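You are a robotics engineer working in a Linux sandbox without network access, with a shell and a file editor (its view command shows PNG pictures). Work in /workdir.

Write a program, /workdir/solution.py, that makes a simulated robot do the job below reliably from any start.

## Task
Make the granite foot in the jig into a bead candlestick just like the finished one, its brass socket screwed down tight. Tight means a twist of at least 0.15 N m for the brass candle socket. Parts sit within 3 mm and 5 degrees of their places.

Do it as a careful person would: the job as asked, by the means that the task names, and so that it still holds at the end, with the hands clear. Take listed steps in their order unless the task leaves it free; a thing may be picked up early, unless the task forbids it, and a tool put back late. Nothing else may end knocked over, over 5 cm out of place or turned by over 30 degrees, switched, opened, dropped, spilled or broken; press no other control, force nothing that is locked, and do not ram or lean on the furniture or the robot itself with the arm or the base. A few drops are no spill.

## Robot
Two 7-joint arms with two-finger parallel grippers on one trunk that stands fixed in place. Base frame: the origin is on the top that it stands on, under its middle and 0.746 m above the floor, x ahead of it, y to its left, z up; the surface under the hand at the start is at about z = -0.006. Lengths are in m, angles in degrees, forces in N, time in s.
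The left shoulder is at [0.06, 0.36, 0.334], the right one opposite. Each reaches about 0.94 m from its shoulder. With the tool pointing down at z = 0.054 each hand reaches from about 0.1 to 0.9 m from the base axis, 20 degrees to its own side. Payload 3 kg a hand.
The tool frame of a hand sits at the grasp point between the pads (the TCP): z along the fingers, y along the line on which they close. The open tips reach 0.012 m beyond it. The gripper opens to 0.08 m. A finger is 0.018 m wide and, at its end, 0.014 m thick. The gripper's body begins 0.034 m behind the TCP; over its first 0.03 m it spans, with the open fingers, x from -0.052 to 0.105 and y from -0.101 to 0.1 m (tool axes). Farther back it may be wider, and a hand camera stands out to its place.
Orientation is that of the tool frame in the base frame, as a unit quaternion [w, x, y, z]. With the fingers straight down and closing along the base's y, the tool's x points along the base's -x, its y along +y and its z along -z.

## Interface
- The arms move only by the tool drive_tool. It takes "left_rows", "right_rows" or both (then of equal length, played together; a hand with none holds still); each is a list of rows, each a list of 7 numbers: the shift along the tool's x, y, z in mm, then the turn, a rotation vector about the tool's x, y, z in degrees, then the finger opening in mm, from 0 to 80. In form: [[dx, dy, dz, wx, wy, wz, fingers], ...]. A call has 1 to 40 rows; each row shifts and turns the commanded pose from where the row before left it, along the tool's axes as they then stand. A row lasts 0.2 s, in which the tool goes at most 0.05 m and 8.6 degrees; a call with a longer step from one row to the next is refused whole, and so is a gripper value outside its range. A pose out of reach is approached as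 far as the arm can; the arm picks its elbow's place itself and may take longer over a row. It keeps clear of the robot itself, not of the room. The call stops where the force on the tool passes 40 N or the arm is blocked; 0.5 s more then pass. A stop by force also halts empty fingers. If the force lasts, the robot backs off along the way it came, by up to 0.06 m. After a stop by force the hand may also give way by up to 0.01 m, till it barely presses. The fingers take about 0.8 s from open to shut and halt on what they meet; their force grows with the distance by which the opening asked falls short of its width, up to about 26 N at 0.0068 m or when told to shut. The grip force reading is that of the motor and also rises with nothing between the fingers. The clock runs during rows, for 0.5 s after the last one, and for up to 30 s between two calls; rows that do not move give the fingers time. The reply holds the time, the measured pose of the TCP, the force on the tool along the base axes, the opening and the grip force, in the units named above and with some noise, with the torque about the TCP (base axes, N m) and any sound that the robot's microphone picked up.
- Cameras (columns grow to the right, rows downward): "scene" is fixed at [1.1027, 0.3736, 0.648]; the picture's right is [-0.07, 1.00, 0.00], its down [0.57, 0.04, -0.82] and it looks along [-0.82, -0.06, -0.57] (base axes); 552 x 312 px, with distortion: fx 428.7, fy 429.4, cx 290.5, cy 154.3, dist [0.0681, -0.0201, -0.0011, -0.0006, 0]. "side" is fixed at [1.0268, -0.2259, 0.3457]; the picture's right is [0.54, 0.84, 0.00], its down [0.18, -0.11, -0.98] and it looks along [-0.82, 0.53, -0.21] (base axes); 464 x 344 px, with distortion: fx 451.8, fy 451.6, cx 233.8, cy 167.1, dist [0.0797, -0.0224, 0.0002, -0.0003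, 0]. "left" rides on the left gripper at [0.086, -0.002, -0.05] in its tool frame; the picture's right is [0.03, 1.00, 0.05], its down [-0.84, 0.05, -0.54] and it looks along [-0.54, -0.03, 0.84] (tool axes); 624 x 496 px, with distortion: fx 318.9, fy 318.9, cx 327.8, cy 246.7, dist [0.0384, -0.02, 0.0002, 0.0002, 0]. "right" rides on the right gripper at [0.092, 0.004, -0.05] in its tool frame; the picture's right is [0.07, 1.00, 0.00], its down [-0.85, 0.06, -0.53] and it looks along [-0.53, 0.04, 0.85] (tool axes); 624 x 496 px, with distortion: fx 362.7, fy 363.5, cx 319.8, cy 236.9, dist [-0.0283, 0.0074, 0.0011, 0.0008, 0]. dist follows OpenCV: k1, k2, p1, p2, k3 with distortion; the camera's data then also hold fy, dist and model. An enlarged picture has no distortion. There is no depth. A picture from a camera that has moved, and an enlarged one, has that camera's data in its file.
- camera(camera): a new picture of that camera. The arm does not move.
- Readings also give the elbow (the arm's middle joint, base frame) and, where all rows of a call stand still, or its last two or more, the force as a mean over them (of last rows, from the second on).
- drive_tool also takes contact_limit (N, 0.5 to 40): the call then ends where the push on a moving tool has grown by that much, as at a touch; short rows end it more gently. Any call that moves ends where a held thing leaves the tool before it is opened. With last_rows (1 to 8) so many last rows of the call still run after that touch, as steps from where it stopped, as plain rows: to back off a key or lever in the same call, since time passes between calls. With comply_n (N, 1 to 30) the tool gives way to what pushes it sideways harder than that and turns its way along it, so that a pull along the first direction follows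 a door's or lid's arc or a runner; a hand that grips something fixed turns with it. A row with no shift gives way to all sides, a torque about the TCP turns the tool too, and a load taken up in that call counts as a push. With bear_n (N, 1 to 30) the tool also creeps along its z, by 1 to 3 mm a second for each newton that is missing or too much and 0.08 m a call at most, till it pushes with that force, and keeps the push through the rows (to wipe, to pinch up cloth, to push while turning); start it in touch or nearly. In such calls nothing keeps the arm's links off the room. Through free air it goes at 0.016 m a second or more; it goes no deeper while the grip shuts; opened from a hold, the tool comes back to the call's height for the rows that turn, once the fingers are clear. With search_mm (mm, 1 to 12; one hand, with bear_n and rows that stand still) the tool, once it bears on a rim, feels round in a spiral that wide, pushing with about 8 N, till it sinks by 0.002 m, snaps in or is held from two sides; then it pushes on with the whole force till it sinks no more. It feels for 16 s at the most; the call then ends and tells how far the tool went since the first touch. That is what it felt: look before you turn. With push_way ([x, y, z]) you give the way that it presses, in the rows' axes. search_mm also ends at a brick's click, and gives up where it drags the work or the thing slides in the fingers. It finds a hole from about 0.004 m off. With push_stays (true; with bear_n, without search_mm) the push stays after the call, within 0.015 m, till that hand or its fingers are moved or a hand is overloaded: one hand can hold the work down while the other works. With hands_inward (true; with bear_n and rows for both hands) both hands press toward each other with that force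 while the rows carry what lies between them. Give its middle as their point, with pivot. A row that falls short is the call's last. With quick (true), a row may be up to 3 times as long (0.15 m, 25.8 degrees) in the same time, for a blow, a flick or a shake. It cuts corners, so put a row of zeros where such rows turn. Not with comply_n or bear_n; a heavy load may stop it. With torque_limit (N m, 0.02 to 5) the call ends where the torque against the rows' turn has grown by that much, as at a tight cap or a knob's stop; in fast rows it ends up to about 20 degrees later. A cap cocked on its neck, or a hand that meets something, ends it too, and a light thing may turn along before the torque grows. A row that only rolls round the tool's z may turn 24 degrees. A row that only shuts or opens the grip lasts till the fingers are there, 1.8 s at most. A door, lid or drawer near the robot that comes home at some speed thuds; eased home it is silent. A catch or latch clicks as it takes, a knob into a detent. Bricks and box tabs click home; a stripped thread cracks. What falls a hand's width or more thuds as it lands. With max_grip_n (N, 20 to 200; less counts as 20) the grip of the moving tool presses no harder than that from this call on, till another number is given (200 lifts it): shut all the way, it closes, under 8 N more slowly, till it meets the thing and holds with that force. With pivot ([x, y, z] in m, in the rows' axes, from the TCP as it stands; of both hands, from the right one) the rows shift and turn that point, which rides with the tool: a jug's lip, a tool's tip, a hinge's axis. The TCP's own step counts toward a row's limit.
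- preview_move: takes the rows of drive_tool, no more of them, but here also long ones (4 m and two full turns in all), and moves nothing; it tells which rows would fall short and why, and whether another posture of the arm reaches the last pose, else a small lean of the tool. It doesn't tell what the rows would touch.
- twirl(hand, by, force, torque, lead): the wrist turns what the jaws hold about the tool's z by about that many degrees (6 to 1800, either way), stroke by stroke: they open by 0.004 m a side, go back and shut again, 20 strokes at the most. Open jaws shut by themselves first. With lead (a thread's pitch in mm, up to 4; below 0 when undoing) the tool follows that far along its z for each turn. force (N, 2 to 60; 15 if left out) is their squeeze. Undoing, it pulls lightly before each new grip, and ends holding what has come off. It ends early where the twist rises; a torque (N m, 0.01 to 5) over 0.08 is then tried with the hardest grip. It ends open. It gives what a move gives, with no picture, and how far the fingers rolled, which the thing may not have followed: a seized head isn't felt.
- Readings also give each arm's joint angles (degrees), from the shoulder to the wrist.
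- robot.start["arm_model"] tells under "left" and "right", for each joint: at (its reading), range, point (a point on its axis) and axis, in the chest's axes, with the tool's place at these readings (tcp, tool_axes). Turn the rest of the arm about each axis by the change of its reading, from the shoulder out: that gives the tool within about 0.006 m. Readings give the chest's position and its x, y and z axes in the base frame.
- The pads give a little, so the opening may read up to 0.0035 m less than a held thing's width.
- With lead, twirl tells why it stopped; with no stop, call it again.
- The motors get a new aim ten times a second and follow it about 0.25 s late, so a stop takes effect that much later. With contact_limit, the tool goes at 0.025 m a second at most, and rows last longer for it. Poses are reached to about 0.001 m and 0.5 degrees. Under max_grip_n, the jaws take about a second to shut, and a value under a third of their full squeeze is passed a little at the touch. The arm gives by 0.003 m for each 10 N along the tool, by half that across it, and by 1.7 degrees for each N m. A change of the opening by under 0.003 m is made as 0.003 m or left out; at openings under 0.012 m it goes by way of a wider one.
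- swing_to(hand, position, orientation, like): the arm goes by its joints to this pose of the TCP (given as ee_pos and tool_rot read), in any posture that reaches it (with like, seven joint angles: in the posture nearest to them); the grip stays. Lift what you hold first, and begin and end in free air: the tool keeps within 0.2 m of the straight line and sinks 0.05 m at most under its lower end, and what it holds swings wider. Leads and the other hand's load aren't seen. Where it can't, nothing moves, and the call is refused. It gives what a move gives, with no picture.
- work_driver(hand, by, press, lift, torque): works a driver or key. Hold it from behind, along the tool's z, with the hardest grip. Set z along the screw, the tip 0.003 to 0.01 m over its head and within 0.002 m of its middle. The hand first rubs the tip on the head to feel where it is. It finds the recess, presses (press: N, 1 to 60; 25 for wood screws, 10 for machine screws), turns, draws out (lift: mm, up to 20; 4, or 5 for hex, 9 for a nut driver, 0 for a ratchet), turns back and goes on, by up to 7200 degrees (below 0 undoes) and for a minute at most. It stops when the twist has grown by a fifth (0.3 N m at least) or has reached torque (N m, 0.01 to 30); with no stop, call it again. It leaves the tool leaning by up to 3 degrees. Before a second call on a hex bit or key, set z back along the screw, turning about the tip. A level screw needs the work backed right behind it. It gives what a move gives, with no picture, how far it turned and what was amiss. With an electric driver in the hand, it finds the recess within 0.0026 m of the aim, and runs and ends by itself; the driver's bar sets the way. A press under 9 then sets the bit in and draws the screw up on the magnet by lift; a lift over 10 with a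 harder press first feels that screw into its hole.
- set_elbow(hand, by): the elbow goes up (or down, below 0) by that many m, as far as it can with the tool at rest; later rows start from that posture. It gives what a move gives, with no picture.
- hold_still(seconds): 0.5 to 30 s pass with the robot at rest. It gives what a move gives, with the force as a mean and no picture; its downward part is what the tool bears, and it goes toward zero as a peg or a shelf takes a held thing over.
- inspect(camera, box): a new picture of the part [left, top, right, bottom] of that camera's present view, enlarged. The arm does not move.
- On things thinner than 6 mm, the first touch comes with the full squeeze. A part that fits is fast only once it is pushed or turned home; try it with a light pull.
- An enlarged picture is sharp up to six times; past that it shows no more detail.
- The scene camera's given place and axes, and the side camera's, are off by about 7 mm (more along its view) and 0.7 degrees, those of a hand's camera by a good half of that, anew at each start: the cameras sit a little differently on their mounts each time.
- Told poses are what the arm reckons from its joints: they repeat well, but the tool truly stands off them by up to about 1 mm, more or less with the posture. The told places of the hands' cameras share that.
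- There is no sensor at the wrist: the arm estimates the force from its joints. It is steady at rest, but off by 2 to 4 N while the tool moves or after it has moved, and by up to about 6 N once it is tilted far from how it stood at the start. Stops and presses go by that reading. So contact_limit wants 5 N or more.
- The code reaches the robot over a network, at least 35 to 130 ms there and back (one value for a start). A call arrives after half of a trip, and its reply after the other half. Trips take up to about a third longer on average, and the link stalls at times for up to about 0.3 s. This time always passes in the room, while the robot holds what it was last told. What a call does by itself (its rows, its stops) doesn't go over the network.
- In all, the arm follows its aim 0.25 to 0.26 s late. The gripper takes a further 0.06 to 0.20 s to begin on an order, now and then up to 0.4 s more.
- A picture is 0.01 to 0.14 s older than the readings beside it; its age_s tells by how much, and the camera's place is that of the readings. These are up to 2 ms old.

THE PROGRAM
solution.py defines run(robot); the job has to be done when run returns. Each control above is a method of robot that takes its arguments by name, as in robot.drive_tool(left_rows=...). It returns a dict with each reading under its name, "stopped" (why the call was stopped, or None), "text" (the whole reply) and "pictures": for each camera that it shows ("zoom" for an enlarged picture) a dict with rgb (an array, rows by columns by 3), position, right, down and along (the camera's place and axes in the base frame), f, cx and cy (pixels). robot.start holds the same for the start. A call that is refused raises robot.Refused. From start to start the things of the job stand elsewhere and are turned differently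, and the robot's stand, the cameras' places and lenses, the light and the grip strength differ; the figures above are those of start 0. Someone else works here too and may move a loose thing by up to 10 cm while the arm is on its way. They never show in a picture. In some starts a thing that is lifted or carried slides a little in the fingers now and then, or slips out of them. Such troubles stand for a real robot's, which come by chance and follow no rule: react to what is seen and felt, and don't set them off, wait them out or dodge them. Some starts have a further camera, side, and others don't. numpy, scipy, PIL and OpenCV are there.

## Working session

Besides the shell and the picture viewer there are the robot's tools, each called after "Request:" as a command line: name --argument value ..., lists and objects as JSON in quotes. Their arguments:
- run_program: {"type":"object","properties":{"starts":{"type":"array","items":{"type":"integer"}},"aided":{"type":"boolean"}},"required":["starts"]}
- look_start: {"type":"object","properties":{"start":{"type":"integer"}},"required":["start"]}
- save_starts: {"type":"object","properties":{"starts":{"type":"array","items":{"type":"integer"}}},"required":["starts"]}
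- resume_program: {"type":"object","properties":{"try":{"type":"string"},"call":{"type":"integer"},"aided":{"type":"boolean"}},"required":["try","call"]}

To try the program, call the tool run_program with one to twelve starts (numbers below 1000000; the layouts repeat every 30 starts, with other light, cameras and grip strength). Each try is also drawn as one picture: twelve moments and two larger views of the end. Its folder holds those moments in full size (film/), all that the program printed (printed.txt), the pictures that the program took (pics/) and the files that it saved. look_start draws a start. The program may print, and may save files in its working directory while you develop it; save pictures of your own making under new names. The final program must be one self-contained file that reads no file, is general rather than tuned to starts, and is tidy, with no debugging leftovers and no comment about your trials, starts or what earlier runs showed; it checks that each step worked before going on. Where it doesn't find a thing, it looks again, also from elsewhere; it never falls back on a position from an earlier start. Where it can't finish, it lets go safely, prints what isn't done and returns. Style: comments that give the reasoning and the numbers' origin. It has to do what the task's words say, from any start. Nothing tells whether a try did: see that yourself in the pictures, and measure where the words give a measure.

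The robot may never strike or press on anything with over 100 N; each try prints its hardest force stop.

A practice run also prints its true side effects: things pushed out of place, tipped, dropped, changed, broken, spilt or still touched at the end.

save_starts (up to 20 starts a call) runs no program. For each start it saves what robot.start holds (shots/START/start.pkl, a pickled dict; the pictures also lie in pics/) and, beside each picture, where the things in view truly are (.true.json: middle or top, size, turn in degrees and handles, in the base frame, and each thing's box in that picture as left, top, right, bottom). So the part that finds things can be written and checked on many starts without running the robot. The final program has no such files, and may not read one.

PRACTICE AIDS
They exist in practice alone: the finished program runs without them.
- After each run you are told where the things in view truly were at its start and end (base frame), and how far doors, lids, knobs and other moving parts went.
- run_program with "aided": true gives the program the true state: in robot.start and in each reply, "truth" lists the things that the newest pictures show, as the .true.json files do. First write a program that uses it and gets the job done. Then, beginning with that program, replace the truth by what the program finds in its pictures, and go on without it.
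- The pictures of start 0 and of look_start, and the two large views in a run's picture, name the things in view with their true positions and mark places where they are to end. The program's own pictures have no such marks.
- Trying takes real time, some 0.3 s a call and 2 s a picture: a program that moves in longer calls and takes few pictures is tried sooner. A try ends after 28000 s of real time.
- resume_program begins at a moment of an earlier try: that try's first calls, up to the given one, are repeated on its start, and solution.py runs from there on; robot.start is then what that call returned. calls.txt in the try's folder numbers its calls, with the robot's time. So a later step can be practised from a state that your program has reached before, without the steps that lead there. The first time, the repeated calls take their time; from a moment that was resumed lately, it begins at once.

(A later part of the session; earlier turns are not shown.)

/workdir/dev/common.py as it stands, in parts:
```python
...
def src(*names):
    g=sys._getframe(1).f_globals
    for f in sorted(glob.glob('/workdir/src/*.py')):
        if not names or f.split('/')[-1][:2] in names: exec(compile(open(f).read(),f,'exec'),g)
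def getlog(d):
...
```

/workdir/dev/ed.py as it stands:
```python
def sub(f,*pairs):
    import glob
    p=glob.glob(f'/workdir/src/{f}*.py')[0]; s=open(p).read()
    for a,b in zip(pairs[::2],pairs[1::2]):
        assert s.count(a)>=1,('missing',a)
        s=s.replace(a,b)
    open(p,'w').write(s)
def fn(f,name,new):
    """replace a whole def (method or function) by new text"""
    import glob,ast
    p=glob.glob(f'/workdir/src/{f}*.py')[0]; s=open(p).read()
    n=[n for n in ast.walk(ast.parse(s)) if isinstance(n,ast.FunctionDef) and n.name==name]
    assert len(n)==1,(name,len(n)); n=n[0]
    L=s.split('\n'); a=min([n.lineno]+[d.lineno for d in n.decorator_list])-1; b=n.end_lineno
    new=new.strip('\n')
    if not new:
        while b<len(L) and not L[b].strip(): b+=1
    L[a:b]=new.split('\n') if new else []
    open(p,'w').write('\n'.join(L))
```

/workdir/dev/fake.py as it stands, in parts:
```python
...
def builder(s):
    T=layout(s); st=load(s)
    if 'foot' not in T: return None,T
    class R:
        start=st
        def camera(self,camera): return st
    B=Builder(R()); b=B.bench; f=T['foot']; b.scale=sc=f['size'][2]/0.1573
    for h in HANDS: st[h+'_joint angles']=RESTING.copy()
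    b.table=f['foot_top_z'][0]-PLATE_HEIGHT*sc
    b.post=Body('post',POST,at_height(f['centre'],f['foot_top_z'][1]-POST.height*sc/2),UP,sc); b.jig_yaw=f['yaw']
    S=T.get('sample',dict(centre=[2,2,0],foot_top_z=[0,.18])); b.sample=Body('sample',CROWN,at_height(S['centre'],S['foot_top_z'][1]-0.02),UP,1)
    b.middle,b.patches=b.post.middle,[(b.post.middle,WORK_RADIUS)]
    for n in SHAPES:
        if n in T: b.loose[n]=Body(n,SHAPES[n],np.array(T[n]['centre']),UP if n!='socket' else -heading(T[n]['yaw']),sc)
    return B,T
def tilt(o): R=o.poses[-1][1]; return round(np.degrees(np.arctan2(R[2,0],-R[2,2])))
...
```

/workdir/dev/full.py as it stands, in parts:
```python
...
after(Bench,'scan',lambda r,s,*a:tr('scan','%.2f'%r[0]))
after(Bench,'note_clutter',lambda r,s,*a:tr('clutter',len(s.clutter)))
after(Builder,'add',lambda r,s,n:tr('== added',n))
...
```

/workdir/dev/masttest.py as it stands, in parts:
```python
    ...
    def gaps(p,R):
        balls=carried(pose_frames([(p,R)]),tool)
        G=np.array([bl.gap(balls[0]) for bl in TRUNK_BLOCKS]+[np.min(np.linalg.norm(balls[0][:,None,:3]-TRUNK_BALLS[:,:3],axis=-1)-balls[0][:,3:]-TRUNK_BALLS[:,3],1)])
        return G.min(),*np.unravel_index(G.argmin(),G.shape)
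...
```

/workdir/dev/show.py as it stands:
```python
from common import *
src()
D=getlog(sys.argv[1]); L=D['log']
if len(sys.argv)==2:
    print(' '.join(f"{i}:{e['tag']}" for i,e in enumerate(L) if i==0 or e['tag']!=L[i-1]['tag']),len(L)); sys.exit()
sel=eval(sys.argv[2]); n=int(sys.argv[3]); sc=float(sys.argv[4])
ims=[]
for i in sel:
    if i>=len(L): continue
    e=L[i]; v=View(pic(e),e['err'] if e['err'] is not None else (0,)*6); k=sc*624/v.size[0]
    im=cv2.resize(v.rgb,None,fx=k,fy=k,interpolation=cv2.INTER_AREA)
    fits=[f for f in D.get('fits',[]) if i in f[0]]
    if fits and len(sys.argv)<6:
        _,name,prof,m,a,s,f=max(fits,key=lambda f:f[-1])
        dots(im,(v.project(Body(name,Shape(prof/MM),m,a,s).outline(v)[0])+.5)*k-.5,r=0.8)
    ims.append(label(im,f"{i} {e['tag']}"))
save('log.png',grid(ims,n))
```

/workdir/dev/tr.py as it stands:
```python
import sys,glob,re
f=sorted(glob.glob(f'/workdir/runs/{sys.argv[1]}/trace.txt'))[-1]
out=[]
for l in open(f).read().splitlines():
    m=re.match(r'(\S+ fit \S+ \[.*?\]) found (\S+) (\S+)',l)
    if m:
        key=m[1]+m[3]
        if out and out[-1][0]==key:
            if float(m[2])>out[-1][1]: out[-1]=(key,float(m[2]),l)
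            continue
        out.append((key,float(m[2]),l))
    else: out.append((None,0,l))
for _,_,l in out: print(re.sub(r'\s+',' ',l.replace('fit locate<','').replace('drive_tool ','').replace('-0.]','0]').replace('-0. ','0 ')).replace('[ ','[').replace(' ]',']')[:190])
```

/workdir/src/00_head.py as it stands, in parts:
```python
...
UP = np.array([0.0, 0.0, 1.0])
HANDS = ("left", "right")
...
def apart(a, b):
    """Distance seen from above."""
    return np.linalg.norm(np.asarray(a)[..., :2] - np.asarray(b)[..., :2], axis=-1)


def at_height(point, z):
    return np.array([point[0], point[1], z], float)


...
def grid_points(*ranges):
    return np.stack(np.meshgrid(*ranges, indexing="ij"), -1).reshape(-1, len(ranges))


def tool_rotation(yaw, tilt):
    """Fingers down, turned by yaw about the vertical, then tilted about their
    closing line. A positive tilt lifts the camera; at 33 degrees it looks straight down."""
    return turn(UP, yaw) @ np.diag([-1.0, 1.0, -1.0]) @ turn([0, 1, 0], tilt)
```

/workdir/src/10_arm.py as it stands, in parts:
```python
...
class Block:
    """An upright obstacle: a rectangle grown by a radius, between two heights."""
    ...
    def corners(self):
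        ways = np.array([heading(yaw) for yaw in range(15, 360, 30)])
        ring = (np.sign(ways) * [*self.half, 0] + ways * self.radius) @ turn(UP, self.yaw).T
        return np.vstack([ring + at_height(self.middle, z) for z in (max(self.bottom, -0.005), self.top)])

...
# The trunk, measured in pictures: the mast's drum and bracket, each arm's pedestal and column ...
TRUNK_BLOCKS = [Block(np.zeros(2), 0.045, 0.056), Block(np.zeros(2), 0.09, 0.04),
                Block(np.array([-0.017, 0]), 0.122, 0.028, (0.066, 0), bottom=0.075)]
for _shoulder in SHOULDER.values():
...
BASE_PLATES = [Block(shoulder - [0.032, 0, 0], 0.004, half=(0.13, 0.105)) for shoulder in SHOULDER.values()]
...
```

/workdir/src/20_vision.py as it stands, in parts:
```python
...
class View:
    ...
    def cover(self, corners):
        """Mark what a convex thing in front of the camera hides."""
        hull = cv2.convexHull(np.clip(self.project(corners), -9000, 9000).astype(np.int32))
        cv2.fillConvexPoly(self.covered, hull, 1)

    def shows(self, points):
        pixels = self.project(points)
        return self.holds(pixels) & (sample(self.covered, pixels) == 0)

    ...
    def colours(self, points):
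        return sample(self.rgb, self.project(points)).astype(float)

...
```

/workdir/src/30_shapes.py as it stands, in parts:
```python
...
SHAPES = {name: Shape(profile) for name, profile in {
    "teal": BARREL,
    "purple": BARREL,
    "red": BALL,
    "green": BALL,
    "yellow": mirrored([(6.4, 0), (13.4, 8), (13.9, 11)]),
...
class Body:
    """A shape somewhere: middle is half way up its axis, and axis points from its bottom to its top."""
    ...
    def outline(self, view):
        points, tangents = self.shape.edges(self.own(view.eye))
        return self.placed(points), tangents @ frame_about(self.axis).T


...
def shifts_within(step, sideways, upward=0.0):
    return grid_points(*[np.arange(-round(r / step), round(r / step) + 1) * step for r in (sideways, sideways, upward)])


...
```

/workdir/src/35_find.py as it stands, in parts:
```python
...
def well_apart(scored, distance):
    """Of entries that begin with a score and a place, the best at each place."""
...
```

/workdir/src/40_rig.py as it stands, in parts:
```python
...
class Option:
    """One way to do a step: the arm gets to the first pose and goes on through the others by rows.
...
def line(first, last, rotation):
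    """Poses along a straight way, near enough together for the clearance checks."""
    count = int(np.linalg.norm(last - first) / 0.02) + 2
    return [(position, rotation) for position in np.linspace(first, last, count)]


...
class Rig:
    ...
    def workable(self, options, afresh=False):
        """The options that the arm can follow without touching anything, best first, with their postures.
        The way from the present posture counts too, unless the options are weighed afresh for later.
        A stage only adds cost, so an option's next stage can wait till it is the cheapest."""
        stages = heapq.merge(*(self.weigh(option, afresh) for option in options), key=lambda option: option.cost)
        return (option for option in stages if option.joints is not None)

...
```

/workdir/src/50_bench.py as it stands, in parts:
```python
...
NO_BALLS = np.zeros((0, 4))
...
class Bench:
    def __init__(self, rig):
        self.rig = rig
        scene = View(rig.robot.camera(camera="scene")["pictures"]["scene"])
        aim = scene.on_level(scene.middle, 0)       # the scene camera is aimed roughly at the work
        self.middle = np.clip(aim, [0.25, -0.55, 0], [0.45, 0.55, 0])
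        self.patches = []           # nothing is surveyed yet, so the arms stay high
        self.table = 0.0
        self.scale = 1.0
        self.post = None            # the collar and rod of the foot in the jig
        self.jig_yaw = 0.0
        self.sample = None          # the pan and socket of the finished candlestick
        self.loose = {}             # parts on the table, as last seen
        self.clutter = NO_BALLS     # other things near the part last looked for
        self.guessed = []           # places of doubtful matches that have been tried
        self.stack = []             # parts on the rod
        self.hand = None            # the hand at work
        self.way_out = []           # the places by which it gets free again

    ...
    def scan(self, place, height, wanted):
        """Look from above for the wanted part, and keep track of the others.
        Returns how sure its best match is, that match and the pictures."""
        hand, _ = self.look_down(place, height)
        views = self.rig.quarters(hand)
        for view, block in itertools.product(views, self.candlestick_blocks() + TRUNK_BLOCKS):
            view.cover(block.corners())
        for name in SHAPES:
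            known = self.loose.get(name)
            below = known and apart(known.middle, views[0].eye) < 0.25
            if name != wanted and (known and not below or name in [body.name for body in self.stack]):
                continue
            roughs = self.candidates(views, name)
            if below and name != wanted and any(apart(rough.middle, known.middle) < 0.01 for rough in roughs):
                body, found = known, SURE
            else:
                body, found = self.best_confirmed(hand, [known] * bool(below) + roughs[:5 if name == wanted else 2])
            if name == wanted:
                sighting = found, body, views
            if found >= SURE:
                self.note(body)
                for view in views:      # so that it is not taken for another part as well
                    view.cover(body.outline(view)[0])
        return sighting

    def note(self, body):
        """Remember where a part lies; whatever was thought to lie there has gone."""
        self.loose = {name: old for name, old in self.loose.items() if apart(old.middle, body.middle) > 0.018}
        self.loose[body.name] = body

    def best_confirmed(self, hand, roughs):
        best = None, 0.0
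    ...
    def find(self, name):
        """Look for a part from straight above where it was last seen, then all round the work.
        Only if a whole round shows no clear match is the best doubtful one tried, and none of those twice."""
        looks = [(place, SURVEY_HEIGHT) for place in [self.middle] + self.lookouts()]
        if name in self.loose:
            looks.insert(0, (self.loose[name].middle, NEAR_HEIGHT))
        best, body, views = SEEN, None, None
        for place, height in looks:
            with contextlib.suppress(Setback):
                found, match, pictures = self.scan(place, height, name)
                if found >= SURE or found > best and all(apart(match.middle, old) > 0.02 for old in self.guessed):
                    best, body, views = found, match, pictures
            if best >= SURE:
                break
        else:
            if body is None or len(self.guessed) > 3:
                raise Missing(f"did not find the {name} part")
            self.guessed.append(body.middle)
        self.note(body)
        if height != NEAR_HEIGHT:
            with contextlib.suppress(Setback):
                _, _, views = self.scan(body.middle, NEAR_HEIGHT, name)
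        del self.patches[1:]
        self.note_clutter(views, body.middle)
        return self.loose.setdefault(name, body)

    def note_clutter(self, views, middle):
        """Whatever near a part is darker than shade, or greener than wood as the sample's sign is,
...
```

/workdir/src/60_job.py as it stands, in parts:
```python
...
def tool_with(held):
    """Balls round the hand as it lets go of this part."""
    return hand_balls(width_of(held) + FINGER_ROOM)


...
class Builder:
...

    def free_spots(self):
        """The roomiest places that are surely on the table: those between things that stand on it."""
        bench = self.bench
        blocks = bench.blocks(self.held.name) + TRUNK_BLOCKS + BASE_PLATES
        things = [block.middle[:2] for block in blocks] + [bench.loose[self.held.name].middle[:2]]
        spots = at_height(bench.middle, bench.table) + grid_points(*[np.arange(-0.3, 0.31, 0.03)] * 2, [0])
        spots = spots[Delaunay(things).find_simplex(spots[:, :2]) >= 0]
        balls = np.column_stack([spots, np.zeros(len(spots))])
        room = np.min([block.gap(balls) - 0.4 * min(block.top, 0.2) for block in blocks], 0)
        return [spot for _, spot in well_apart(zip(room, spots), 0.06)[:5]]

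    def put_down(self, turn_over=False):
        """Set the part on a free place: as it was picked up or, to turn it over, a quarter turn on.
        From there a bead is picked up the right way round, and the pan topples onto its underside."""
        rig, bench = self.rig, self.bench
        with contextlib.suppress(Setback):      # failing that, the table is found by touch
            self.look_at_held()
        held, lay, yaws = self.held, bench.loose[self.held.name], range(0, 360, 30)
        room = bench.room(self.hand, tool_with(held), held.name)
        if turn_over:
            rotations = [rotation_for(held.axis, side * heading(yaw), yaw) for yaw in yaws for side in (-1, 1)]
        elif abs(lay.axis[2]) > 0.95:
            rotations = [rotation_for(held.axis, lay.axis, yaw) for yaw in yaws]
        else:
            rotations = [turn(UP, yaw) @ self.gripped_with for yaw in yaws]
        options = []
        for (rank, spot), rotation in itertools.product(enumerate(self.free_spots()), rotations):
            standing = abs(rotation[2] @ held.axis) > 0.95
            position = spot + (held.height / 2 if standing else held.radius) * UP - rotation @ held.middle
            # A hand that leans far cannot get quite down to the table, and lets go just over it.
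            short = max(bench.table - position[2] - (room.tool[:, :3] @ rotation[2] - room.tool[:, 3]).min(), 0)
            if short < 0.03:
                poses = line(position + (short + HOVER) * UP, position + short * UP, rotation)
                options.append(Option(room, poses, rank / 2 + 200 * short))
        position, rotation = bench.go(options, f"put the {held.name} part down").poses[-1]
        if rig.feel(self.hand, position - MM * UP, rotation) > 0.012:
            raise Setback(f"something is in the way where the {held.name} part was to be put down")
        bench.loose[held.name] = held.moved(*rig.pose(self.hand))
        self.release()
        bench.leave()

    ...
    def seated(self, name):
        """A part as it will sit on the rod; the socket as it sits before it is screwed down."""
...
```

```bash
cd /workdir/dev && python tr.py 032_start85 2>/dev/null | grep -v "confirm\|colour\|fit_resting\|no free way" | sed -n '/added pan/,$p' | sed -n '22,50p' | cut -c1-150; python - <<'E'
from common import *
D=getlog('032_start85'); T=D['log'][143]['truth']
for k,t in T.items(): print(k,t['centre'],t.get('yaw'),t.get('tilt'),end='; ')
E
grep -h "missed swing" ../runs/0{29,32}*/trace.txt | wc -l; grep -c "no free way" ../runs/0{25,29,32}*/trace.txt | grep -v ":0"
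```

```text
639/144 went look down right cost 1.3 tilt 33 30 [64. -42. -1. 154. 17. 96. 31.] gap 45.0 
639/149 scan 0.63
639/149 clutter 8
694/149 went look down right cost 1.3 tilt 33 30 [64. -42. -1. 154. 17. 96. 31.] gap 45.0 
694/154 scan 0.63
694/154 clutter 8
750/154 went look down right cost 1.3 tilt 33 30 [64. -42. -1. 154. 17. 96. 31.] gap 45.0 
750/159 scan 0.62
750/159 clutter 9
806/159 went look down right cost 1.3 tilt 33 30 [64. -42. -1. 154. 17. 96. 31.] gap 45.0 
806/164 scan 0.63
806/164 clutter 9
862/164 went look down right cost 1.3 tilt 33 30 [64. -42. -1. 154. 17. 96. 31.] gap 45.0 
862/169 scan 0.61
862/169 clutter 9
918/169 went look down right cost 1.3 tilt 33 30 [64. -42. -1. 154. 17. 96. 31.] gap 45.0 
918/174 scan 0.60
918/174 clutter 8
973/174 went look down right cost 1.3 tilt 33 30 [64. -42. -1. 154. 17. 96. 31.] gap 45.0 
973/179 scan 0.63
973/179 clutter 9
990/179 !! add<fix_socket the socket part could not be put on
1028/179 went look down right cost 1.3 tilt 33 30 [64. -42. -1. 154. 17. 96. 31.] gap 45.0 
1028/184 scan 0.62
1028/184 clutter 9
1084/184 went look down right cost 1.3 tilt 33 30 [64. -42. -1. 154. 17. 96. 31.] gap 45.0 
1084/189 scan 0.61
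1084/189 clutter 9
1139/189 went look down right cost 1.3 tilt 33 30 [64. -42. -1. 154. 17. 96. 31.] gap 45.0 
teal [0.2, -0.034, 0.048] -138.0 0; cream [0.201, -0.034, 0.072] -25.0 0; red [0.2, -0.035, 0.098] 136.0 0; yellow [0.2, -0.033, 0.126] 140.0 0; blue [0.2, -0.034, 0.149] -109.0 0; pan [0.201, -0.034, 0.167] -88.0 0; socket [0.056, -0.129, 0.011] -11.0 72; letter e block [0.628, 0.324, 0.007] 52.0 0; letter y block [0.564, 0.363, 0.007] 59.0 0; letter d block [0.62, 0.55, 0.008] -102.0 0; letter h block [0.63, 0.434, 0.007] 56.0 0; letter o block [0.523, 0.43, 0.007] 50.0 0; letter s block [0.571, 0.479, 0.009] 44.0 0; letter a block [0.687, 0.472, 0.008] 55.0 0; foot [0.2, -0.034, 0.089] 45.0 0; sample [-0.038, 0.181, 0.084] 26.0 0; green [0.134, -0.145, 0.012] 37.0 0; purple [-0.012, -0.202, 0.01] 67.0 0; sign [-0.132, -0.087, 0.017] 29.0 0; swift leaflet [-0.421, -0.28, 0.136] -45.0 0; 93
../runs/025_start55/trace.txt:1
../runs/029_start45/trace.txt:1
../runs/029_start49/trace.txt:2
../runs/029_start53/trace.txt:6
../runs/029_start54/trace.txt:1
../runs/029_start55/trace.txt:1
../runs/029_start57/trace.txt:9
../runs/032_start53/trace.txt:6
../runs/032_start72/trace.txt:21
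../runs/032_start73/trace.txt:9
../runs/032_start85/trace.txt:481
```

```bash
cd /workdir/dev && python tr.py 032_start85 2>/dev/null | grep -v "confirm\|colour\|fit_resting\|no free way\|look down\|scan\|clutter" | sed -n '/added pan/,$p' | sed -n '17,40p' | cut -c1-150; grep -h "missed swing" ../runs/0{29,32}*/trace.txt | cut -d' ' -f5- | sed 's/  */ /g' | awk 'NR%3==0' | head -32
```

```text
1552/229 !! add<fix_socket the socket part could not be put on
2091/274 feel<go at [55.6 -129.3 85.6] w 42.8 g 0.1 F [0.2, -0.4, 0.9] 
2091/274 went grip the socket part right cost 22.8 tilt -20 True [29. -39. 64. 164. -142. -30. -155.] gap 4.2 above 0.08
2092/274 fingers<pick at [55.4 -129.3 85.6] w 42.8 g 0.0 F [0.1, -0.4, 0.8] 
2097/275 feel<pick at [48.9 -132.1 20.4] w 42.8 g 0.0 F [1.1, 0.3, 0.2] 
2099/275 fingers<pick at [48.9 -131.9 20.4] w 29.7 g 19.4 F [1.1, 0.1, 0.1] 
2108/275 !! call<swing swing_to was refused: it found no way there; nothing moved
2108/275 !! missed swing right [43. -8. 25. 131. -70. 40. -78.] now [14. -34. 51. 149. -141. -20. -150.]
2117/275 went put the socket part on the rod right cost 1.7 tilt 51 75 [72. 18. 0. 113. -2. 100. -2.] gap 14.0 
2119/277 put_on_rod [275, 276] found 0.60 thread at [200.5 -34.3 169.3] axis [0 0. 1.] s 1.087 err [0.5 -0.3 0.4]
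2119/278 look_at_held [277] found 0.49 socket at [239.6 12.1 208.8] axis [-0.01 0. 1.] s 1.063 err [-0.4 -0.9 -0.2]
2142/278 feel_for_hole<put_on_rod at [202.8 -27.1 197.3] w 29.7 g 19.1 F [0.1, 4.3, 5.4] 
2143/278 fingers<release at [202.8 -27. 197.3] w 41.7 g 0.0 F [-0.4, 1.8, -1.4] 
2147/279 on_seat [278] found 0.46 socket at [201.1 -33.9 188.5] axis [0.01 0 1.] s 1.063 err [0.1 0.1 0.5]
2147/279 == added socket
2153/279 went look from the side right cost 0.6 tilt -12 225 [59. -12. 4. 131. 5. 73. -164.] gap 45.0 
2156/280 went look from the side right cost 0.8 tilt -12 120 [50. -43. -1. 159. 12. 60. -77.] gap 45.0 
2156/281 on_seat [279, 280] found 0.64 socket at [201.3 -34. 188.5] axis [0 0. 1.] s 1.063 err [0.3 0. 0.5]
2162/281 went screw the socket down right cost 5.9 tilt 0 150 [90. -30. -25. 159. -16. 50. -131.] gap 2.5 
2163/281 fingers<screw_down at [201.1 -34. 250.] w 41.7 g 0.1 F [1.8, 0.5, 0.4] 
2163/282 screw_down [281] found 0.62 socket at [201.1 -33.9 188.2] axis [0. 0. 1.] s 1.060 err [0.1 0.1 0.2]
2166/282 feel<screw_down at [201.2 -33.7 199.4] w 41.7 g 0.0 F [-0.8, 1.2, 0.7] 
2175/282 twirl roll_socket<screw_down at [200.3 -34.7 200.] w 47.0 g 0.0 F [0.0, 0.7, -0.1] 150.0 (2, np.float64(1.6))
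2186/282 twirl roll_socket<screw_down at [199.6 -35.1 200.4] w 47.3 g 0.1 F [1.3, 1.0, -1.3] 150.0 (2, np.float64(-1.5))
right [-30. 1. -3. 107. -11. 59. -15.] now [-47. 1. 14. 107. -12. 59. -15.]
right [ 56. 40. 22. 114. 2. 9. -38.] now [ 48. 23. 21. 102. -12. 64. 35.]
right [-21. -2. 2. 101. -13. 91. -49.] now [ -0. -2. -19. 101. -14. 91. -48.]
right [ 12. 2. -0. 107. 7. 77. -109.] now [ -10. 2. 22. 107. 6. 77. -109.]
left [-28. 1. -7. 107. 1. 69. -37.] now [-47. 1. 12. 107. 1. 69. -37.]
left [ 89. 36. -10. 114. -72. 43. -44.] now [ 85. 19. -5. 120. -62. 72. -56.]
left [-41. -2. -2. 102. 14. 90. 6.] now [-23. -2. -19. 102. 14. 90. 7.]
left [-40. -2. -3. 101. 14. 90. 6.] now [-20. -2. -23. 101. 14. 90. 7.]
left [-40. -2. -2. 102. 14. 90. 7.] now [-22. -2. -20. 102. 14. 90. 7.]
left [-39. -2. -4. 101. 15. 90. 6.] now [-21. -2. -21. 101. 14. 90. 7.]
left [-41. -2. -2. 101. 14. 90. 7.] now [-22. -2. -20. 101. 14. 90. 7.]
left [-40. -2. -2. 101. 14. 90. 6.] now [-22. -2. -20. 101. 14. 90. 7.]
left [-41. -2. -2. 101. 14. 90. 7.] now [-22. -2. -20. 102. 14. 89. 7.]
left [-40. -2. -2. 101. 14. 90. 7.] now [-20. -2. -21. 101. 14. 90. 7.]
left [-40. -2. -2. 101. 14. 90. 7.] now [-22. -2. -20. 101. 14. 90. 7.]
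left [-39. -2. -3. 101. 15. 90. 6.] now [-20. -2. -22. 102. 14. 90. 7.]
left [-41. -2. -2. 102. 14. 90. 6.] now [-21. -2. -20. 102. 14. 89. 7.]
left [-41. -2. -2. 101. 14. 90. 7.] now [-23. -2. -19. 101. 14. 90. 7.]
left [-23. -1. 4. 100. -14. 92. -49.] now [ -1. -1. -18. 100. -14. 91. -48.]
right [ 34. 1. 2. 121. -3. 73. -32.] now [ 19. 1. 18. 121. -3. 74. -32.]
left [60. 45. 16. 91. 8. 61. 46.] now [ 39. 14. 7. 101. 15. 61. 26.]
right [66. 42. 12. 96. 3. 49. 58.] now [ 42. 11. 8. 114. 0. 55. 48.]
left [ 40. -1. 34. 140. -3. 52. -194.] now [ 66. -1. 7. 140. -4. 52. -194.]
left [ 83. 34. -5. 113. -73. 32. -56.] now [ 77. 23. -5. 116. -55. 42. -68.]
left [-35. 1. 20. 103. -22. 69. -82.] now [-19. 1. 4. 103. -21. 68. -82.]
right [67. 43. 11. 94. 4. 50. 55.] now [ 46. -6. -1. 129. -32. 30. -32.]
left [129. 4. -53. 112. 11. 97. 13.] now [115. 4. -38. 112. 11. 98. 14.]
right [-20. -1. 0. 111. 4. 75. -94.] now [ 2. -2. -22. 111. 3. 75. -94.]
right [-22. -0. -1. 99. -14. 91. -52.] now [ -1. -0. -22. 99. -14. 90. -52.]
left [ 60. 31. 27. 123. -26. 32. -29.] now [ 37. 13. 12. 117. 33. 54. 26.]
right [ 43. -8. 25. 131. -70. 40. -78.] now [ 14. -34. 51. 149. -141. -20. -150.]
```

```bash
cd /workdir/dev && cat > e.py <<'E'
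from ed import *
fn('60','free_spots','''
    def free_spots(self):
        """The best free places to pick a part up from again, each with the share of plain grips that are easy there.
        Only places between things that have been seen on the table are surely on it."""
        bench = self.bench
        blocks = bench.blocks(self.held.name) + TRUNK_BLOCKS + BASE_PLATES
        things = np.array([block.middle for block in blocks] + bench.ever_taken)
        spots = at_height(bench.middle, bench.table) + shifts_within(0.03, 0.36)
        spots = np.vstack([spots[Delaunay(things[:, :2]).find_simplex(spots[:, :2]) >= 0], bench.ever_taken])
        room = np.min([block.gap(np.pad(spots, [(0, 0), (0, 1)])) - 0.4 * min(block.top, 0.2) for block in blocks], 0)
        rooms = [bench.room(hand, tool_with(self.held), self.held.name) for hand in HANDS]
        grips, rated = grid_points(range(0, 360, 30), (0, 40)), []
        for gap, spot in well_apart(zip(room, spots), 0.06)[:16]:
            if gap >= min(room.max(), 0.04):
                options = [Option(room, line(spot + 0.08 * UP, spot + 0.02 * UP, tool_rotation(*grip)), detail=index)
                           for room in rooms for index, grip in enumerate(grips)]
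                easy = itertools.takewhile(lambda option: option.cost < 3, self.rig.workable(options, afresh=True))
                rated.append((len({option.detail for option in easy}) / len(grips), spot))
        return well_apart(rated, 0.06)[:5]
''')
sub('60','for (rank, spot), rotation in itertools.product(enumerate(self.free_spots()), rotations):','for (ease, spot), rotation in itertools.product(self.free_spots(), rotations):',
'rank / 2 + 200 * short','10 * (1 - ease) + 200 * short',
'''        room = np.min([block.gap(np.pad''','''        gaps = np.min([block.gap(np.pad''','zip(room, spots)','zip(gaps, spots)','min(room.max(), 0.04)','min(gaps.max(), 0.04)')
sub('50','''        self.clutter = NO_BALLS     #''','''        self.ever_taken = []        # all the places where parts have been seen
        self.clutter = NO_BALLS     #''','''        self.loose[body.name] = body
''','''        self.loose[body.name] = body
        self.ever_taken.append(at_height(body.middle, self.table))
''')
E
PYTHONPATH=. python e.py; sed -i 's/    return B,T$/    b.ever_taken=[at_height(x.middle,b.table) for x in b.loose.values()]\n    return B,T/' fake.py; cat > t.py <<'E'
from fake import *
for s in range(int(sys.argv[1]),30,2):
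    B,T=builder(s)
    if not B or 'socket' not in T: continue
    b=B.bench; out=[]; t0=time.time()
    for names in ([],'teal cream red yellow blue pan'.split()):
        for n in names: b.stack.append(B.seated(n)); b.loose.pop(n,0)
        B.held=Body('socket',SHAPES['socket'],np.zeros(3),np.array([1.,0,0]),b.scale)
        out.append(' '.join('%.2f(%d,%d)'%(e,*p[:2]*100) for e,p in B.free_spots()[:2]))
    print(s,(b.post.middle[:2]*100).round(),' | '.join(out),'%.0fs'%(time.time()-t0),flush=True)
E
export OMP_NUM_THREADS=1 OPENBLAS_NUM_THREADS=1; python t.py 0 > o1.txt & python t.py 1 > o2.txt; wait; sort -n o1.txt o2.txt
```

```text
Traceback (most recent call last):
Traceback (most recent call last):
  File "/workdir/dev/t.py", line 9, in <module>
    out.append(' '.join('%.2f(%d,%d)'%(e,*p[:2]*100) for e,p in B.free_spots()[:2]))
                                                                ~~~~~~~~~~~~^^
  File "/workdir/dev/t.py", line 9, in <module>
    out.append(' '.join('%.2f(%d,%d)'%(e,*p[:2]*100) for e,p in B.free_spots()[:2]))
                                                                ~~~~~~~~~~~~^^
  File "/workdir/src/60_job.py", line 181, in free_spots
    things = np.array([block.middle for block in blocks] + bench.ever_taken)
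  File "/workdir/src/60_job.py", line 181, in free_spots
    things = np.array([block.middle for block in blocks] + bench.ever_taken)
ValueError: setting an array element with a sequence. The requested array has an inhomogeneous shape after 1 dimensions. The detected shape was (36,) + inhomogeneous part.
ValueError: setting an array element with a sequence. The requested array has an inhomogeneous shape after 1 dimensions. The detected shape was (36,) + inhomogeneous part.
```

```bash
cd /workdir/dev && cat > e.py <<'E'
from ed import *
sub('10','Block(np.zeros(2), 0.045, 0.056), Block(np.zeros(2), 0.09, 0.04)','Block(np.zeros(3), 0.045, 0.056), Block(np.zeros(3), 0.09, 0.04)','np.array([-0.017, 0])','np.array([-0.017, 0, 0])')
E
PYTHONPATH=. python e.py; export OMP_NUM_THREADS=1 OPENBLAS_NUM_THREADS=1; python t.py 0 > o1.txt & python t.py 1 > o2.txt; wait; sort -n o1.txt o2.txt
```

```text
0 [29. 42.] 1.00(28,15) 0.96(38,18) | 1.00(31,15) 1.00(43,21) 15s
1 [27. 40.] 1.00(41,19) 0.96(29,61) | 1.00(29,13) 1.00(38,16) 15s
2 [22.  3.] 0.83(24,-21) 0.83(24,20) | 0.96(30,-15) 0.88(37,12) 10s
3 [ 32. -27.] 1.00(32,-2) 0.96(38,-8) | 1.00(26,-2) 0.96(35,-5) 14s
4 [15. -1.] 0.71(14,17) 0.67(14,-18) | 0.71(14,17) 0.62(17,-15) 4s
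5 [ 40. -25.] 1.00(25,-3) 1.00(34,-3) | 1.00(40,2) 1.00(28,-3) 16s
6 [23. -5.] 1.00(40,15) 0.96(25,15) | 1.00(40,15) 1.00(34,15) 16s
7 [28. -5.] 0.92(40,13) 0.83(28,-22) | 0.92(40,13) 0.92(34,16) 14s
8 [27. -8.] 0.96(23,9) 0.96(29,12) | 1.00(45,-27) 1.00(26,15) 15s
9 [ 41. -18.] 1.00(58,-11) 1.00(40,6) | 1.00(28,3) 1.00(37,6) 18s
10 [ 36. -26.] 1.00(26,-2) 1.00(23,-8) | 1.00(26,-2) 1.00(35,-2) 17s
11 [22.  0.] 0.96(37,15) 0.92(28,-14) | 1.00(36,-19) 0.88(40,-11) 16s
13 [18. -4.] 1.00(29,13) 0.92(29,4) | 1.00(32,13) 1.00(39,8) 14s
14 [ 40. -20.] 1.00(33,7) 1.00(42,1) | 1.00(27,4) 1.00(36,4) 17s
15 [22. 46.] 0.92(34,25) 0.88(25,22) | 0.92(34,25) 0.88(37,31) 15s
16 [23. 15.] 0.83(23,-17) 0.83(26,0) | 1.00(23,-12) 0.92(29,-12) 15s
17 [31. 50.] 0.88(34,23) 0.88(34,29) | 0.88(34,23) 0.83(34,29) 14s
18 [21.  3.] 0.79(27,20) 0.75(18,-15) | 1.00(36,18) 0.79(30,20) 8s
19 [ 35. -30.] 1.00(29,-2) 1.00(26,-8) | 1.00(29,-2) 1.00(41,-2) 19s
20 [28. -1.] 0.96(37,-19) 0.92(43,-16) | 0.96(40,16) 0.96(37,-19) 16s
21 [21. -4.] 1.00(32,11) 0.92(38,8) | 1.00(38,14) 1.00(32,17) 16s
22 [ 36. -25.] 1.00(32,1) 0.96(53,-25) | 1.00(26,-1) 1.00(60,-33) 16s
23 [20.  2.] 0.79(31,11) 0.79(34,5) | 0.96(40,10) 0.92(31,17) 8s
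24 [22. -5.] 0.92(30,16) 0.75(21,22) | 0.96(30,16) 0.92(36,12) 12s
25 [20. -3.] 0.75(17,-18) 0.71(20,20) | 0.88(29,11) 0.83(27,18) 9s
26 [28. -1.] 0.83(22,-18) 0.83(25,-24) | 0.83(31,-21) 0.79(25,-18) 11s
27 [ 36. -18.] 1.00(29,9) 1.00(26,3) | 1.00(29,9) 1.00(26,3) 17s
28 [ 42. -24.] 1.00(24,-6) 1.00(33,-3) | 1.00(27,-3) 1.00(33,0) 17s
29 [25.  3.] 0.92(36,-6) 0.88(21,-18) | 0.96(33,-15) 0.92(43,6) 14s
```

```bash
cd /workdir/dev && cat > e.py <<'E'
from ed import *
fn('50','note_clutter','''
    def clutter_in(self, views, middle, reach):
        """Balls on whatever else may be in the hand's way: things darker than shade,
        or greener than wood as the sample's sign is."""
        cells = at_height(middle, self.table + 0.015) + shifts_within(0.01, reach)
        odd = np.zeros(len(cells), bool)
        for view in views:
            for block in self.blocks() + TRUNK_BLOCKS + BASE_PLATES:
                view.cover(replace(block, radius=block.radius + 0.008).corners())
            shown = view.shows(cells)
            red, green, blue = view.colours(cells[shown]).T + 5
            odd[shown] |= (red < 0.85 * green) | (red + green + blue < 0.35 * np.percentile(view.rgb.sum(2), 25))
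        return np.column_stack([cells[odd] + 0.012 * UP, np.full(odd.sum(), 0.01)])
''')
sub('50','self.note_clutter(views, body.middle)','self.clutter = self.clutter_in(views, body.middle, 0.18)',
'''        self.clutter = NO_BALLS     # other things near the part last looked for
''','''        self.clutter = NO_BALLS     # other things near the part last looked for
        self.wide_clutter = None    # and all round the jig
''',
'''                    view.cover(body.outline(view)[0])
        return sighting''','''                    view.cover(body.outline(view)[0])
        if self.wide_clutter is None:
            self.wide_clutter = self.clutter_in(views, self.middle, 0.4)
        return sighting''')
sub('60','''        gaps = np.min([block.gap(np.pad(spots, [(0, 0), (0, 1)])) - 0.4 * min(block.top, 0.2) for block in blocks], 0)
''','''        balls = np.column_stack([spots, np.zeros(len(spots))])
        gaps = np.min([block.gap(balls) - 0.4 * min(block.top, 0.2) for block in blocks]
                      + [apart(spots, ball) - 0.03 for ball in bench.wide_clutter], 0)
''','room = bench.room(self.hand, tool_with(held), held.name)\n        if turn_over','room = bench.room(self.hand, tool_with(held), held.name, bench.wide_clutter)\n        if turn_over')
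E
PYTHONPATH=. python e.py; sed -i "s/^after(Bench,'note_clutter'.*/after(Bench,'clutter_in',lambda r,s,*a:tr('clutter',len(r)))/" debug.py; cat > t.py <<'E'
from fake import *
ims=[]
for run in sorted(glob.glob('/workdir/runs/032*')+glob.glob('/workdir/runs/029*')):
    run=run.split('/')[-1]; D=getlog(run); L=D['log']
    i=next(i for i,e in enumerate(L) if e['tag']=='quarters<scan')
    T=L[i+3]['truth']; T={**L[-1]['truth'],**T}
    import fake; fake.layout=lambda s:T
    B,_=builder(int(run[9:])%30); b=B.bench
    V=[view(e) for e in L[i:i+4]]
    c=b.clutter_in(V,b.middle,0.4)
    sg=apart(c,T['sign']['centre'])<0.07 if 'sign' in T else np.zeros(len(c),bool)
    b.wide_clutter=c; B.held=Body('socket',SHAPES['socket'],np.zeros(3),np.array([1.,0,0]),b.scale)
    S=B.free_spots()
    print(run,'sign',sg.sum(),'other',(~sg).sum(),'within .3:',(apart(c[~sg],b.middle)<0.3).sum(),' '.join('%.2f(%d,%d|%.2f)'%(e,*p[:2]*100,apart(p,T['sign']['centre'])) for e,p in S[:2]),flush=True)
E
python t.py
```

```text
029_start30 sign 13 other 1 within .3: 0 1.00(28,15|0.56) 0.96(38,18|0.50)
029_start31 sign 10 other 0 within .3: 0 1.00(32,64|0.19) 1.00(41,19|0.47)
029_start37 sign 23 other 0 within .3: 0 0.92(40,13|0.19) 0.83(28,-22|0.52)
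029_start45 sign 18 other 0 within .3: 0 0.92(34,25|0.43) 0.88(25,22|0.50)
029_start46 sign 13 other 21 within .3: 0 0.83(23,-18|0.49) 0.83(37,30|0.27)
029_start49 sign 16 other 55 within .3: 0 1.00(29,-2|0.61) 1.00(26,-8|0.56)
029_start52 sign 16 other 61 within .3: 0 1.00(26,-1|0.54) 0.96(53,-25|0.35)
029_start53 sign 6 other 0 within .3: 0 0.88(31,-2|0.47) 0.79(31,12|0.48)
029_start54 sign 16 other 0 within .3: 0 0.83(27,19|0.17) 0.75(21,22|0.23)
029_start55 sign 20 other 40 within .3: 0 0.83(20,11|0.39) 0.75(29,-12|0.42)
029_start56 sign 16 other 0 within .3: 0 0.83(22,-18|0.52) 0.83(25,-24|0.55)
029_start57 sign 21 other 36 within .3: 0 1.00(29,9|0.63) 1.00(26,3|0.58)
032_start46 sign 14 other 29 within .3: 0 0.83(23,-18|0.49) 0.83(37,30|0.27)
032_start53 sign 3 other 0 within .3: 0 0.88(31,-2|0.47) 0.79(31,12|0.48)
032_start57 sign 19 other 37 within .3: 0 1.00(29,9|0.63) 1.00(26,3|0.58)
032_start58 sign 10 other 32 within .3: 0 1.00(24,-6|0.60) 1.00(33,-3|0.60)
032_start61 sign 17 other 0 within .3: 0 1.00(41,19|0.47) 0.96(29,61|0.22)
032_start69 sign 9 other 18 within .3: 0 1.00(58,-11|0.47) 1.00(40,6|0.63)
032_start71 sign 24 other 0 within .3: 0 0.96(31,15|0.13) 0.92(28,-14|0.41)
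032_start72 sign 11 other 2 within .3: 0 0.92(25,-6|0.41) 0.83(25,-15|0.48)
032_start73 sign 8 other 9 within .3: 0 1.00(29,13|0.56) 0.92(23,19|0.62)
032_start77 sign 19 other 0 within .3: 0 0.96(37,73|0.17) 0.92(34,25|0.51)
032_start80 sign 20 other 0 within .3: 0 0.96(37,-19|0.39) 0.92(43,-16|0.34)
032_start85 sign 4 other 5 within .3: 0 0.83(20,11|0.39) 0.75(29,-12|0.42)
```

```bash
cd /workdir/dev && python tr.py 032_start80 2>/dev/null | grep "check_whole\|foot scale\|on_seat.*\(pan\|socket\)\|not every" | cut -c1-150; grep -h "" /dev/null; for r in 46 53 57 58 61 69 77 85; do python tr.py 032_start$r 2>/dev/null | grep "check_whole \[" | cut -c1-150; done; python - <<'E'
from common import *
for r in sorted(glob.glob('/workdir/runs/032*')+glob.glob('/workdir/runs/029*')):
    r=r.split('/')[-1]; T=getlog(r)['log'][-1]['truth']; f=T['foot']; sc=f['size'][2]/.1573
    est=[float(l.split()[3]) for l in open(f'/workdir/runs/{r}/trace.txt') if 'foot scale' in l][0]
    print(r,'%.3f est %.3f'%(sc,est),'tip-pan',round((f['foot_top_z'][1]-T['pan']['foot_top_z'][0])*1e3),end='; ')
E
```

```text
101/44 foot scale 0.959 table -0.0066 yaw 88 {'name': 'granite foot', 'centre': [0.281, -0.013, 0.077], 'size': [0.07, 0.07, 0.153], 'yaw': -92.0, 'ti
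113/46 !! read_beads<read_candlestick not every bead of the candlestick is clear
526/142 on_seat [141] found 0.84 pan at [280.9 -11.5 151.] axis [0 -0.01 1.] s 0.959 err [-0.1 0.5 4.]
593/154 on_seat [153] found 0.65 socket at [282.3 -14. 170.] axis [0 0 1.] s 0.959 err [1.3 -2. 3.]
600/156 on_seat [154, 155] found 0.63 socket at [282.9 -12.3 171.6] axis [0. 0 1.] s 0.959 err [1.9 -0.3 4.6]
799/161 check_whole [159, 160] found 0.66 socket at [282. -12.4 167.4] axis [0. 0 1.] s 0.959 err [2. 0.6 4.4]
799/161 !! check_whole<persist the socket is not seen down on the pan
810/165 check_whole [163, 164] found 0.68 socket at [281.5 -10.4 167.] axis [0. 0. 1.] s 0.959 err [1.5 2.6 4.]
810/165 !! check_whole<persist the socket is not seen down on the pan
819/169 check_whole [167, 168] found 0.67 socket at [281.4 -10.8 167.2] axis [0. 0. 1.] s 0.959 err [1.4 2.2 4.2]
819/169 !! check_whole<persist the socket is not seen down on the pan
832/173 check_whole [171, 172] found 0.66 socket at [279.6 -13.6 168.] axis [0 0 1.] s 0.959 err [-0.4 -0.6 5.]
832/173 !! check_whole<persist the socket is not seen down on the pan
848/177 check_whole [175, 176] found 0.67 socket at [281.6 -13.6 166.8] axis [0. 0 1.] s 0.959 err [1.6 -0.6 3.8]
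848/177 !! check_whole<persist the socket is not seen down on the pan
880/149 check_whole [147, 148] found 0.68 socket at [229.6 143.1 168.6] axis [0 0 1.] s 0.959 err [-0.4 0.1 1.6]
802/138 check_whole [136, 137] found 0.72 socket at [197.3 31.8 180.5] axis [0. 0. 1.] s 1.053 err [-0.7 -0.2 -0.5]
842/146 check_whole [144, 145] found 0.67 socket at [358.8 -178.8 169.] axis [0. 0 1.] s 0.948 err [0.8 0.2 1.]
736/145 check_whole [143, 144] found 0.64 socket at [425.1 -243.3 162.9] axis [0. 0 1.] s 0.959 err [1.1 -0.3 1.9]
926/158 check_whole [156, 157] found 0.69 socket at [268.7 405.3 164.5] axis [0. 0. 1.] s 0.953 err [0.7 0.3 1.5]
696/138 check_whole [136, 137] found 0.69 socket at [407.2 -178.1 161.4] axis [0. 0 1.] s 0.942 err [0.2 0.9 1.4]
735/143 check_whole [141, 142] found 0.68 socket at [312.3 495.7 186.9] axis [0. 0. 1.] s 1.061 err [0.3 0.7 1.9]
2346/286 check_whole [284, 285] found 0.68 socket at [201.1 -33.4 183.7] axis [0 0 1.] s 1.063 err [0.1 0.6 0.7]
029_start30 0.998 est 0.999 tip-pan 12; 029_start31 0.954 est 0.956 tip-pan 11; 029_start37 1.024 est 1.022 tip-pan 11; 029_start45 1.024 est 1.028 tip-pan 12; 029_start46 0.960 est 0.959 tip-pan 160; 029_start49 0.979 est 0.980 tip-pan 11; 029_start52 0.960 est 0.961 tip-pan 11; 029_start53 1.043 est 1.051 tip-pan 23; 029_start54 1.004 est 1.003 tip-pan 12; 029_start55 1.062 est 1.068 tip-pan 13; 029_start56 0.985 est 0.986 tip-pan 12; 029_start57 0.954 est 0.944 tip-pan 11; 032_start46 0.960 est 0.959 tip-pan 11; 032_start53 1.043 est 1.053 tip-pan 12; 032_start57 0.954 est 0.948 tip-pan 11; 032_start58 0.966 est 0.959 tip-pan 11; 032_start61 0.954 est 0.953 tip-pan 11; 032_start69 0.947 est 0.942 tip-pan 11; 032_start71 0.998 est 1.000 tip-pan 166; 032_start72 1.004 est 1.009 tip-pan 13; 032_start73 0.941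 est 0.943 tip-pan 157; 032_start77 1.068 est 1.061 tip-pan 13; 032_start80 0.973 est 0.959 tip-pan 11; 032_start85 1.062 est 1.063 tip-pan 13; 
```

```bash
cd /workdir/dev && python tr.py 032_start80 2>/dev/null | grep "cal \|went put\|put_on_rod \[\|examine\|locate_post" | cut -c1-140; grep -h " cal " ../runs/032*/trace.txt | cut -d' ' -f3- | sed 's/  */ /g' | paste - - ; python show.py 032_start80 | cut -c1-300
```

```text
23/16 cal left [1.6 1.6 -7.5 1. 7.6 1.2]
55/30 cal right [-0.3 3.3 0.2 -4.9 6.2 2.9]
68/34 examine [31, 33] found 0.05 sample at [256.3 1.4 181.9] axis [0 0. 1.] s 0.990 err [-304.7 23.4 37.7]
68/34 locate_post [30, 32] found 0.43 collar at [279.8 -11.9 25.] axis [0. 0. 1.] s 0.974 err [-1.2 1.1 -52.]
68/34 locate_post [31, 33] found 0.57 thread at [280. -12.1 148.6] axis [0 0 1.] s 0.969 err [-1. 0.9 1.4]
79/38 examine [35, 37] found 0.73 sample at [560.8 -21.3 146.5] axis [0 0 1.] s 0.926 err [-0.2 0.7 1.1]
79/38 locate_post [34, 36] found 0.18 collar at [561.1 -21.5 15.1] axis [0. 0. 1.] s 0.897 err [280.1 -8.5 -61.9]
79/38 locate_post [35, 37] found 0.10 thread at [562.3 -20.3 126.6] axis [0. 0. 1.] s 0.938 err [281.3 -7.3 -20.8]
101/44 locate_post [38, 41] found 0.40 collar at [281.5 -12.1 24.8] axis [0. 0. 1.] s 0.970 err [0.5 0.9 -52.2]
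101/44 locate_post [39, 42] found 0.55 thread at [281.4 -13. 147.1] axis [0 0 1.] s 0.964 err [0.4 0 -0.1]
197/70 went put the teal part on the rod right cost 1.7 tilt 48 60 [61. 27. 1. 102. 1. 99. 1.] gap 23.7 
199/72 put_on_rod [70, 71] found 0.58 thread at [280.3 -12.5 149.4] axis [0. 0. 1.] s 0.996 err [-0.7 0.5 0.1]
253/82 went put the cream part on the rod right cost 1.9 tilt 48 330 [37. 7. -2. 133. 45. 71. 37.] gap 7.3 
255/84 put_on_rod [82, 83] found 0.62 thread at [280.5 -12.5 149.7] axis [0. 0 1.] s 0.996 err [-0.5 0.5 0.5]
320/95 went put the red part on the rod right cost 0.9 tilt 40 60 [61. 20. 1. 110. 1. 91. 1.] gap 11.8 
322/97 put_on_rod [95, 96] found 0.72 thread at [280.8 -12.6 150.] axis [0. 0. 1.] s 0.989 err [-0.2 0.4 0.7]
394/112 went put the yellow part on the rod right cost 1.2 tilt 12 60 [63. 4. -2. 127. 0. 62. 1.] gap 14.9 
396/114 put_on_rod [112, 113] found 0.77 thread at [281.1 -11.9 149.] axis [0 0 1.] s 0.995 err [0.1 1.1 -0.3]
439/122 went put the blue part on the rod right cost 0.7 tilt 24 45 [56. 10. 1. 120. 5. 74. 10.] gap 10.1 
441/124 put_on_rod [122, 123] found 0.74 thread at [281.1 -11.9 149.6] axis [0. 0. 1.] s 0.993 err [0.1 1.1 0.3]
483/132 went put the pan part on the rod right cost 0.5 tilt 12 60 [63. 3. -2. 127. 0. 61. 1.] gap 19.8 
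485/134 put_on_rod [132, 133] found 0.76 thread at [281.4 -11.5 150.4] axis [0 0 1.] s 0.993 err [0.4 0.5 1.1]
500/135 went put the pan part on the rod right cost 0.7 tilt 8 315 [49. -12. -6. 147. 10. 46. 82.] gap 19.7 
502/137 put_on_rod [135, 136] found 0.75 thread at [281.6 -12.3 148.9] axis [0. 0 1.] s 1.001 err [0.6 -0.3 -0.4]
508/138 went put the pan part on the rod right cost 0.9 tilt -2 135 [64. -19. 3. 151. 4. 47. -71.] gap 19.3 
510/140 put_on_rod [138, 139] found 0.74 thread at [280.1 -11.4 148.7] axis [0. 0 1.] s 1.003 err [-0.9 0.6 -0.6]
561/150 went put the socket part on the rod right cost 2.7 tilt 90 315 [17. 32. 2. 128. 65. 98. 19.] gap 9.9 
563/152 put_on_rod [150, 151] found 0.44 thread at [280.4 -11.3 149.1] axis [0. 0 1.] s 0.978 err [-0.6 0.7 -0.2]
right [ 4. -0.9 0.9 8.1 5.2 -2.2]	left [ 5.3 -2. -7.3 9. -1.3 -0.1]
right [-1.1 -3.4 3.8 1.6 3. 6.5]	left [-2. -4.1 -6.1 2.6 5.9 0.8]
left [-1.7 -1.5 -0.6 6.8 -3.1 -3.1]	right [ 2.7 3. -2. 3.7 -6.1 -0.2]
left [ 0.1 4.5 5.9 8. -4.6 5.9]	right [-1.6 0.1 5.1 -7.5 -9.5 4. ]
right [ 2.8 1.7 -4.3 -8.1 -1.1 -0.6]	left [-0.4 0.7 -2.7 9.8 -6.9 -1.7]
left [-2.8 -0.3 4.9 4.6 0.5 -3.7]	right [-6.7 3.2 -5.6 -3.4 -2.6 -1.7]
left [-2.1 -0.5 1.9 -5. 1.8 -2.5]	right [ 1. 0.3 1.1 -0.1 1.1 -6.5]
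right [-0.6 -2.5 -1.6 4.6 -0.8 1.4]	left [-2.8 -5.3 -6.1 5.6 7.1 -3.7]
left [-1.2 -0.4 -0.3 -1.4 -3.4 -3.1]	right [-2.2 1.7 -9.1 13.4 -0.3 -1.6]
right [-1.3 7.2 2.2 2. 2.2 3.6]	left [ 1.4 -2.1 -0.3 -5.8 -6.3 3.7]
left [ 1.6 1.6 -7.5 1. 7.6 1.2]	right [-0.3 3.3 0.2 -4.9 6.2 2.9]
right [ 0.2 0.5 4. 10.4 -4.9 -0.9]	left [-3. 0.9 -3.6 -4. -0. -3. ]
0:camera<__init__ 2:quarters<check_cameras 10:calibrate<check_cameras 16:quarters<check_cameras 24:calibrate<check_cameras 30:examine<find_candlesticks 38:measure_foot<persist 44:read_candlestick<persist 48:quarters<scan 52:confirm<best_confirmed 62:quarters<scan 66:confirm<best_confirmed 69:confirm
```

```bash
cd /workdir/dev && python show.py 032_start80 "[159,160,171,172,10,14]" 3 0.6; python - <<'E'
from common import *
src()
D=getlog('032_start80'); L=D['log']
for i in (38,41,141,153,154,155,159,160,163,164,167,168,171,172):
    e=L[i]; v=view(e); print(i,e['hand'],v.eye.round(2),np.round(e['reading'][e['hand']+'_joint angles']),e['truth']['socket']['centre'],e['truth']['pan']['centre'])
E
```

```text
38 right [ 0.42 -0.09  0.27] [  42.  -13.    3.  147.   16.   50. -116.] [0.478, -0.154, 0.006] [0.428, -0.033, -0.003]
41 left [0.36 0.14 0.26] [ 48. -20.  -0. 157.  18.  40. -86.] [0.478, -0.154, 0.006] [0.428, -0.033, -0.003]
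141 right [ 0.32 -0.01  0.3 ] [ 61. -11.   4. 143.   3.  48. -72.] [0.478, -0.154, 0.006] [0.281, -0.012, 0.147]
153 right [ 0.35 -0.12  0.31] [ 13.  16.   2. 140.  63. 101.  21.] [0.281, -0.012, 0.167] [0.281, -0.012, 0.147]
154 right [ 0.4  -0.12  0.35] [ 44. -24.   0. 146.  14.  59. -98.] [0.281, -0.012, 0.167] [0.281, -0.012, 0.147]
155 right [0.42 0.07 0.35] [  39.   -6.   13.  126.    6.   71. -161.] [0.281, -0.012, 0.167] [0.281, -0.012, 0.147]
159 right [0.42 0.07 0.34] [  43.   -6.    9.  127.    6.   70. -160.] [0.28, -0.013, 0.163] [0.281, -0.012, 0.147]
160 right [ 0.36 -0.15  0.34] [ 45. -29.   0. 151.  14.  55. -83.] [0.28, -0.013, 0.163] [0.281, -0.012, 0.147]
163 right [0.43 0.03 0.34] [  45.   -8.    5.  129.    8.   69. -149.] [0.28, -0.013, 0.163] [0.281, -0.012, 0.147]
164 right [0.32 0.14 0.34] [  51.   -5.    9.  126.   -2.   71. -193.] [0.28, -0.013, 0.163] [0.281, -0.012, 0.147]
167 right [ 0.44 -0.01  0.34] [  62.  -11.  -14.  133.    7.   66. -135.] [0.28, -0.013, 0.163] [0.281, -0.012, 0.147]
168 right [0.32 0.14 0.34] [  76.   -5.  -15.  126.   -4.   71. -192.] [0.28, -0.013, 0.163] [0.281, -0.012, 0.147]
171 right [ 0.4  -0.12  0.34] [  14.  -27.   28.  146.   28.   62. -109.] [0.28, -0.013, 0.163] [0.281, -0.012, 0.147]
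172 right [ 0.12 -0.02  0.34] [ 64. -30.   6. 153. -10.  53.  74.] [0.28, -0.013, 0.163] [0.281, -0.012, 0.147]
```

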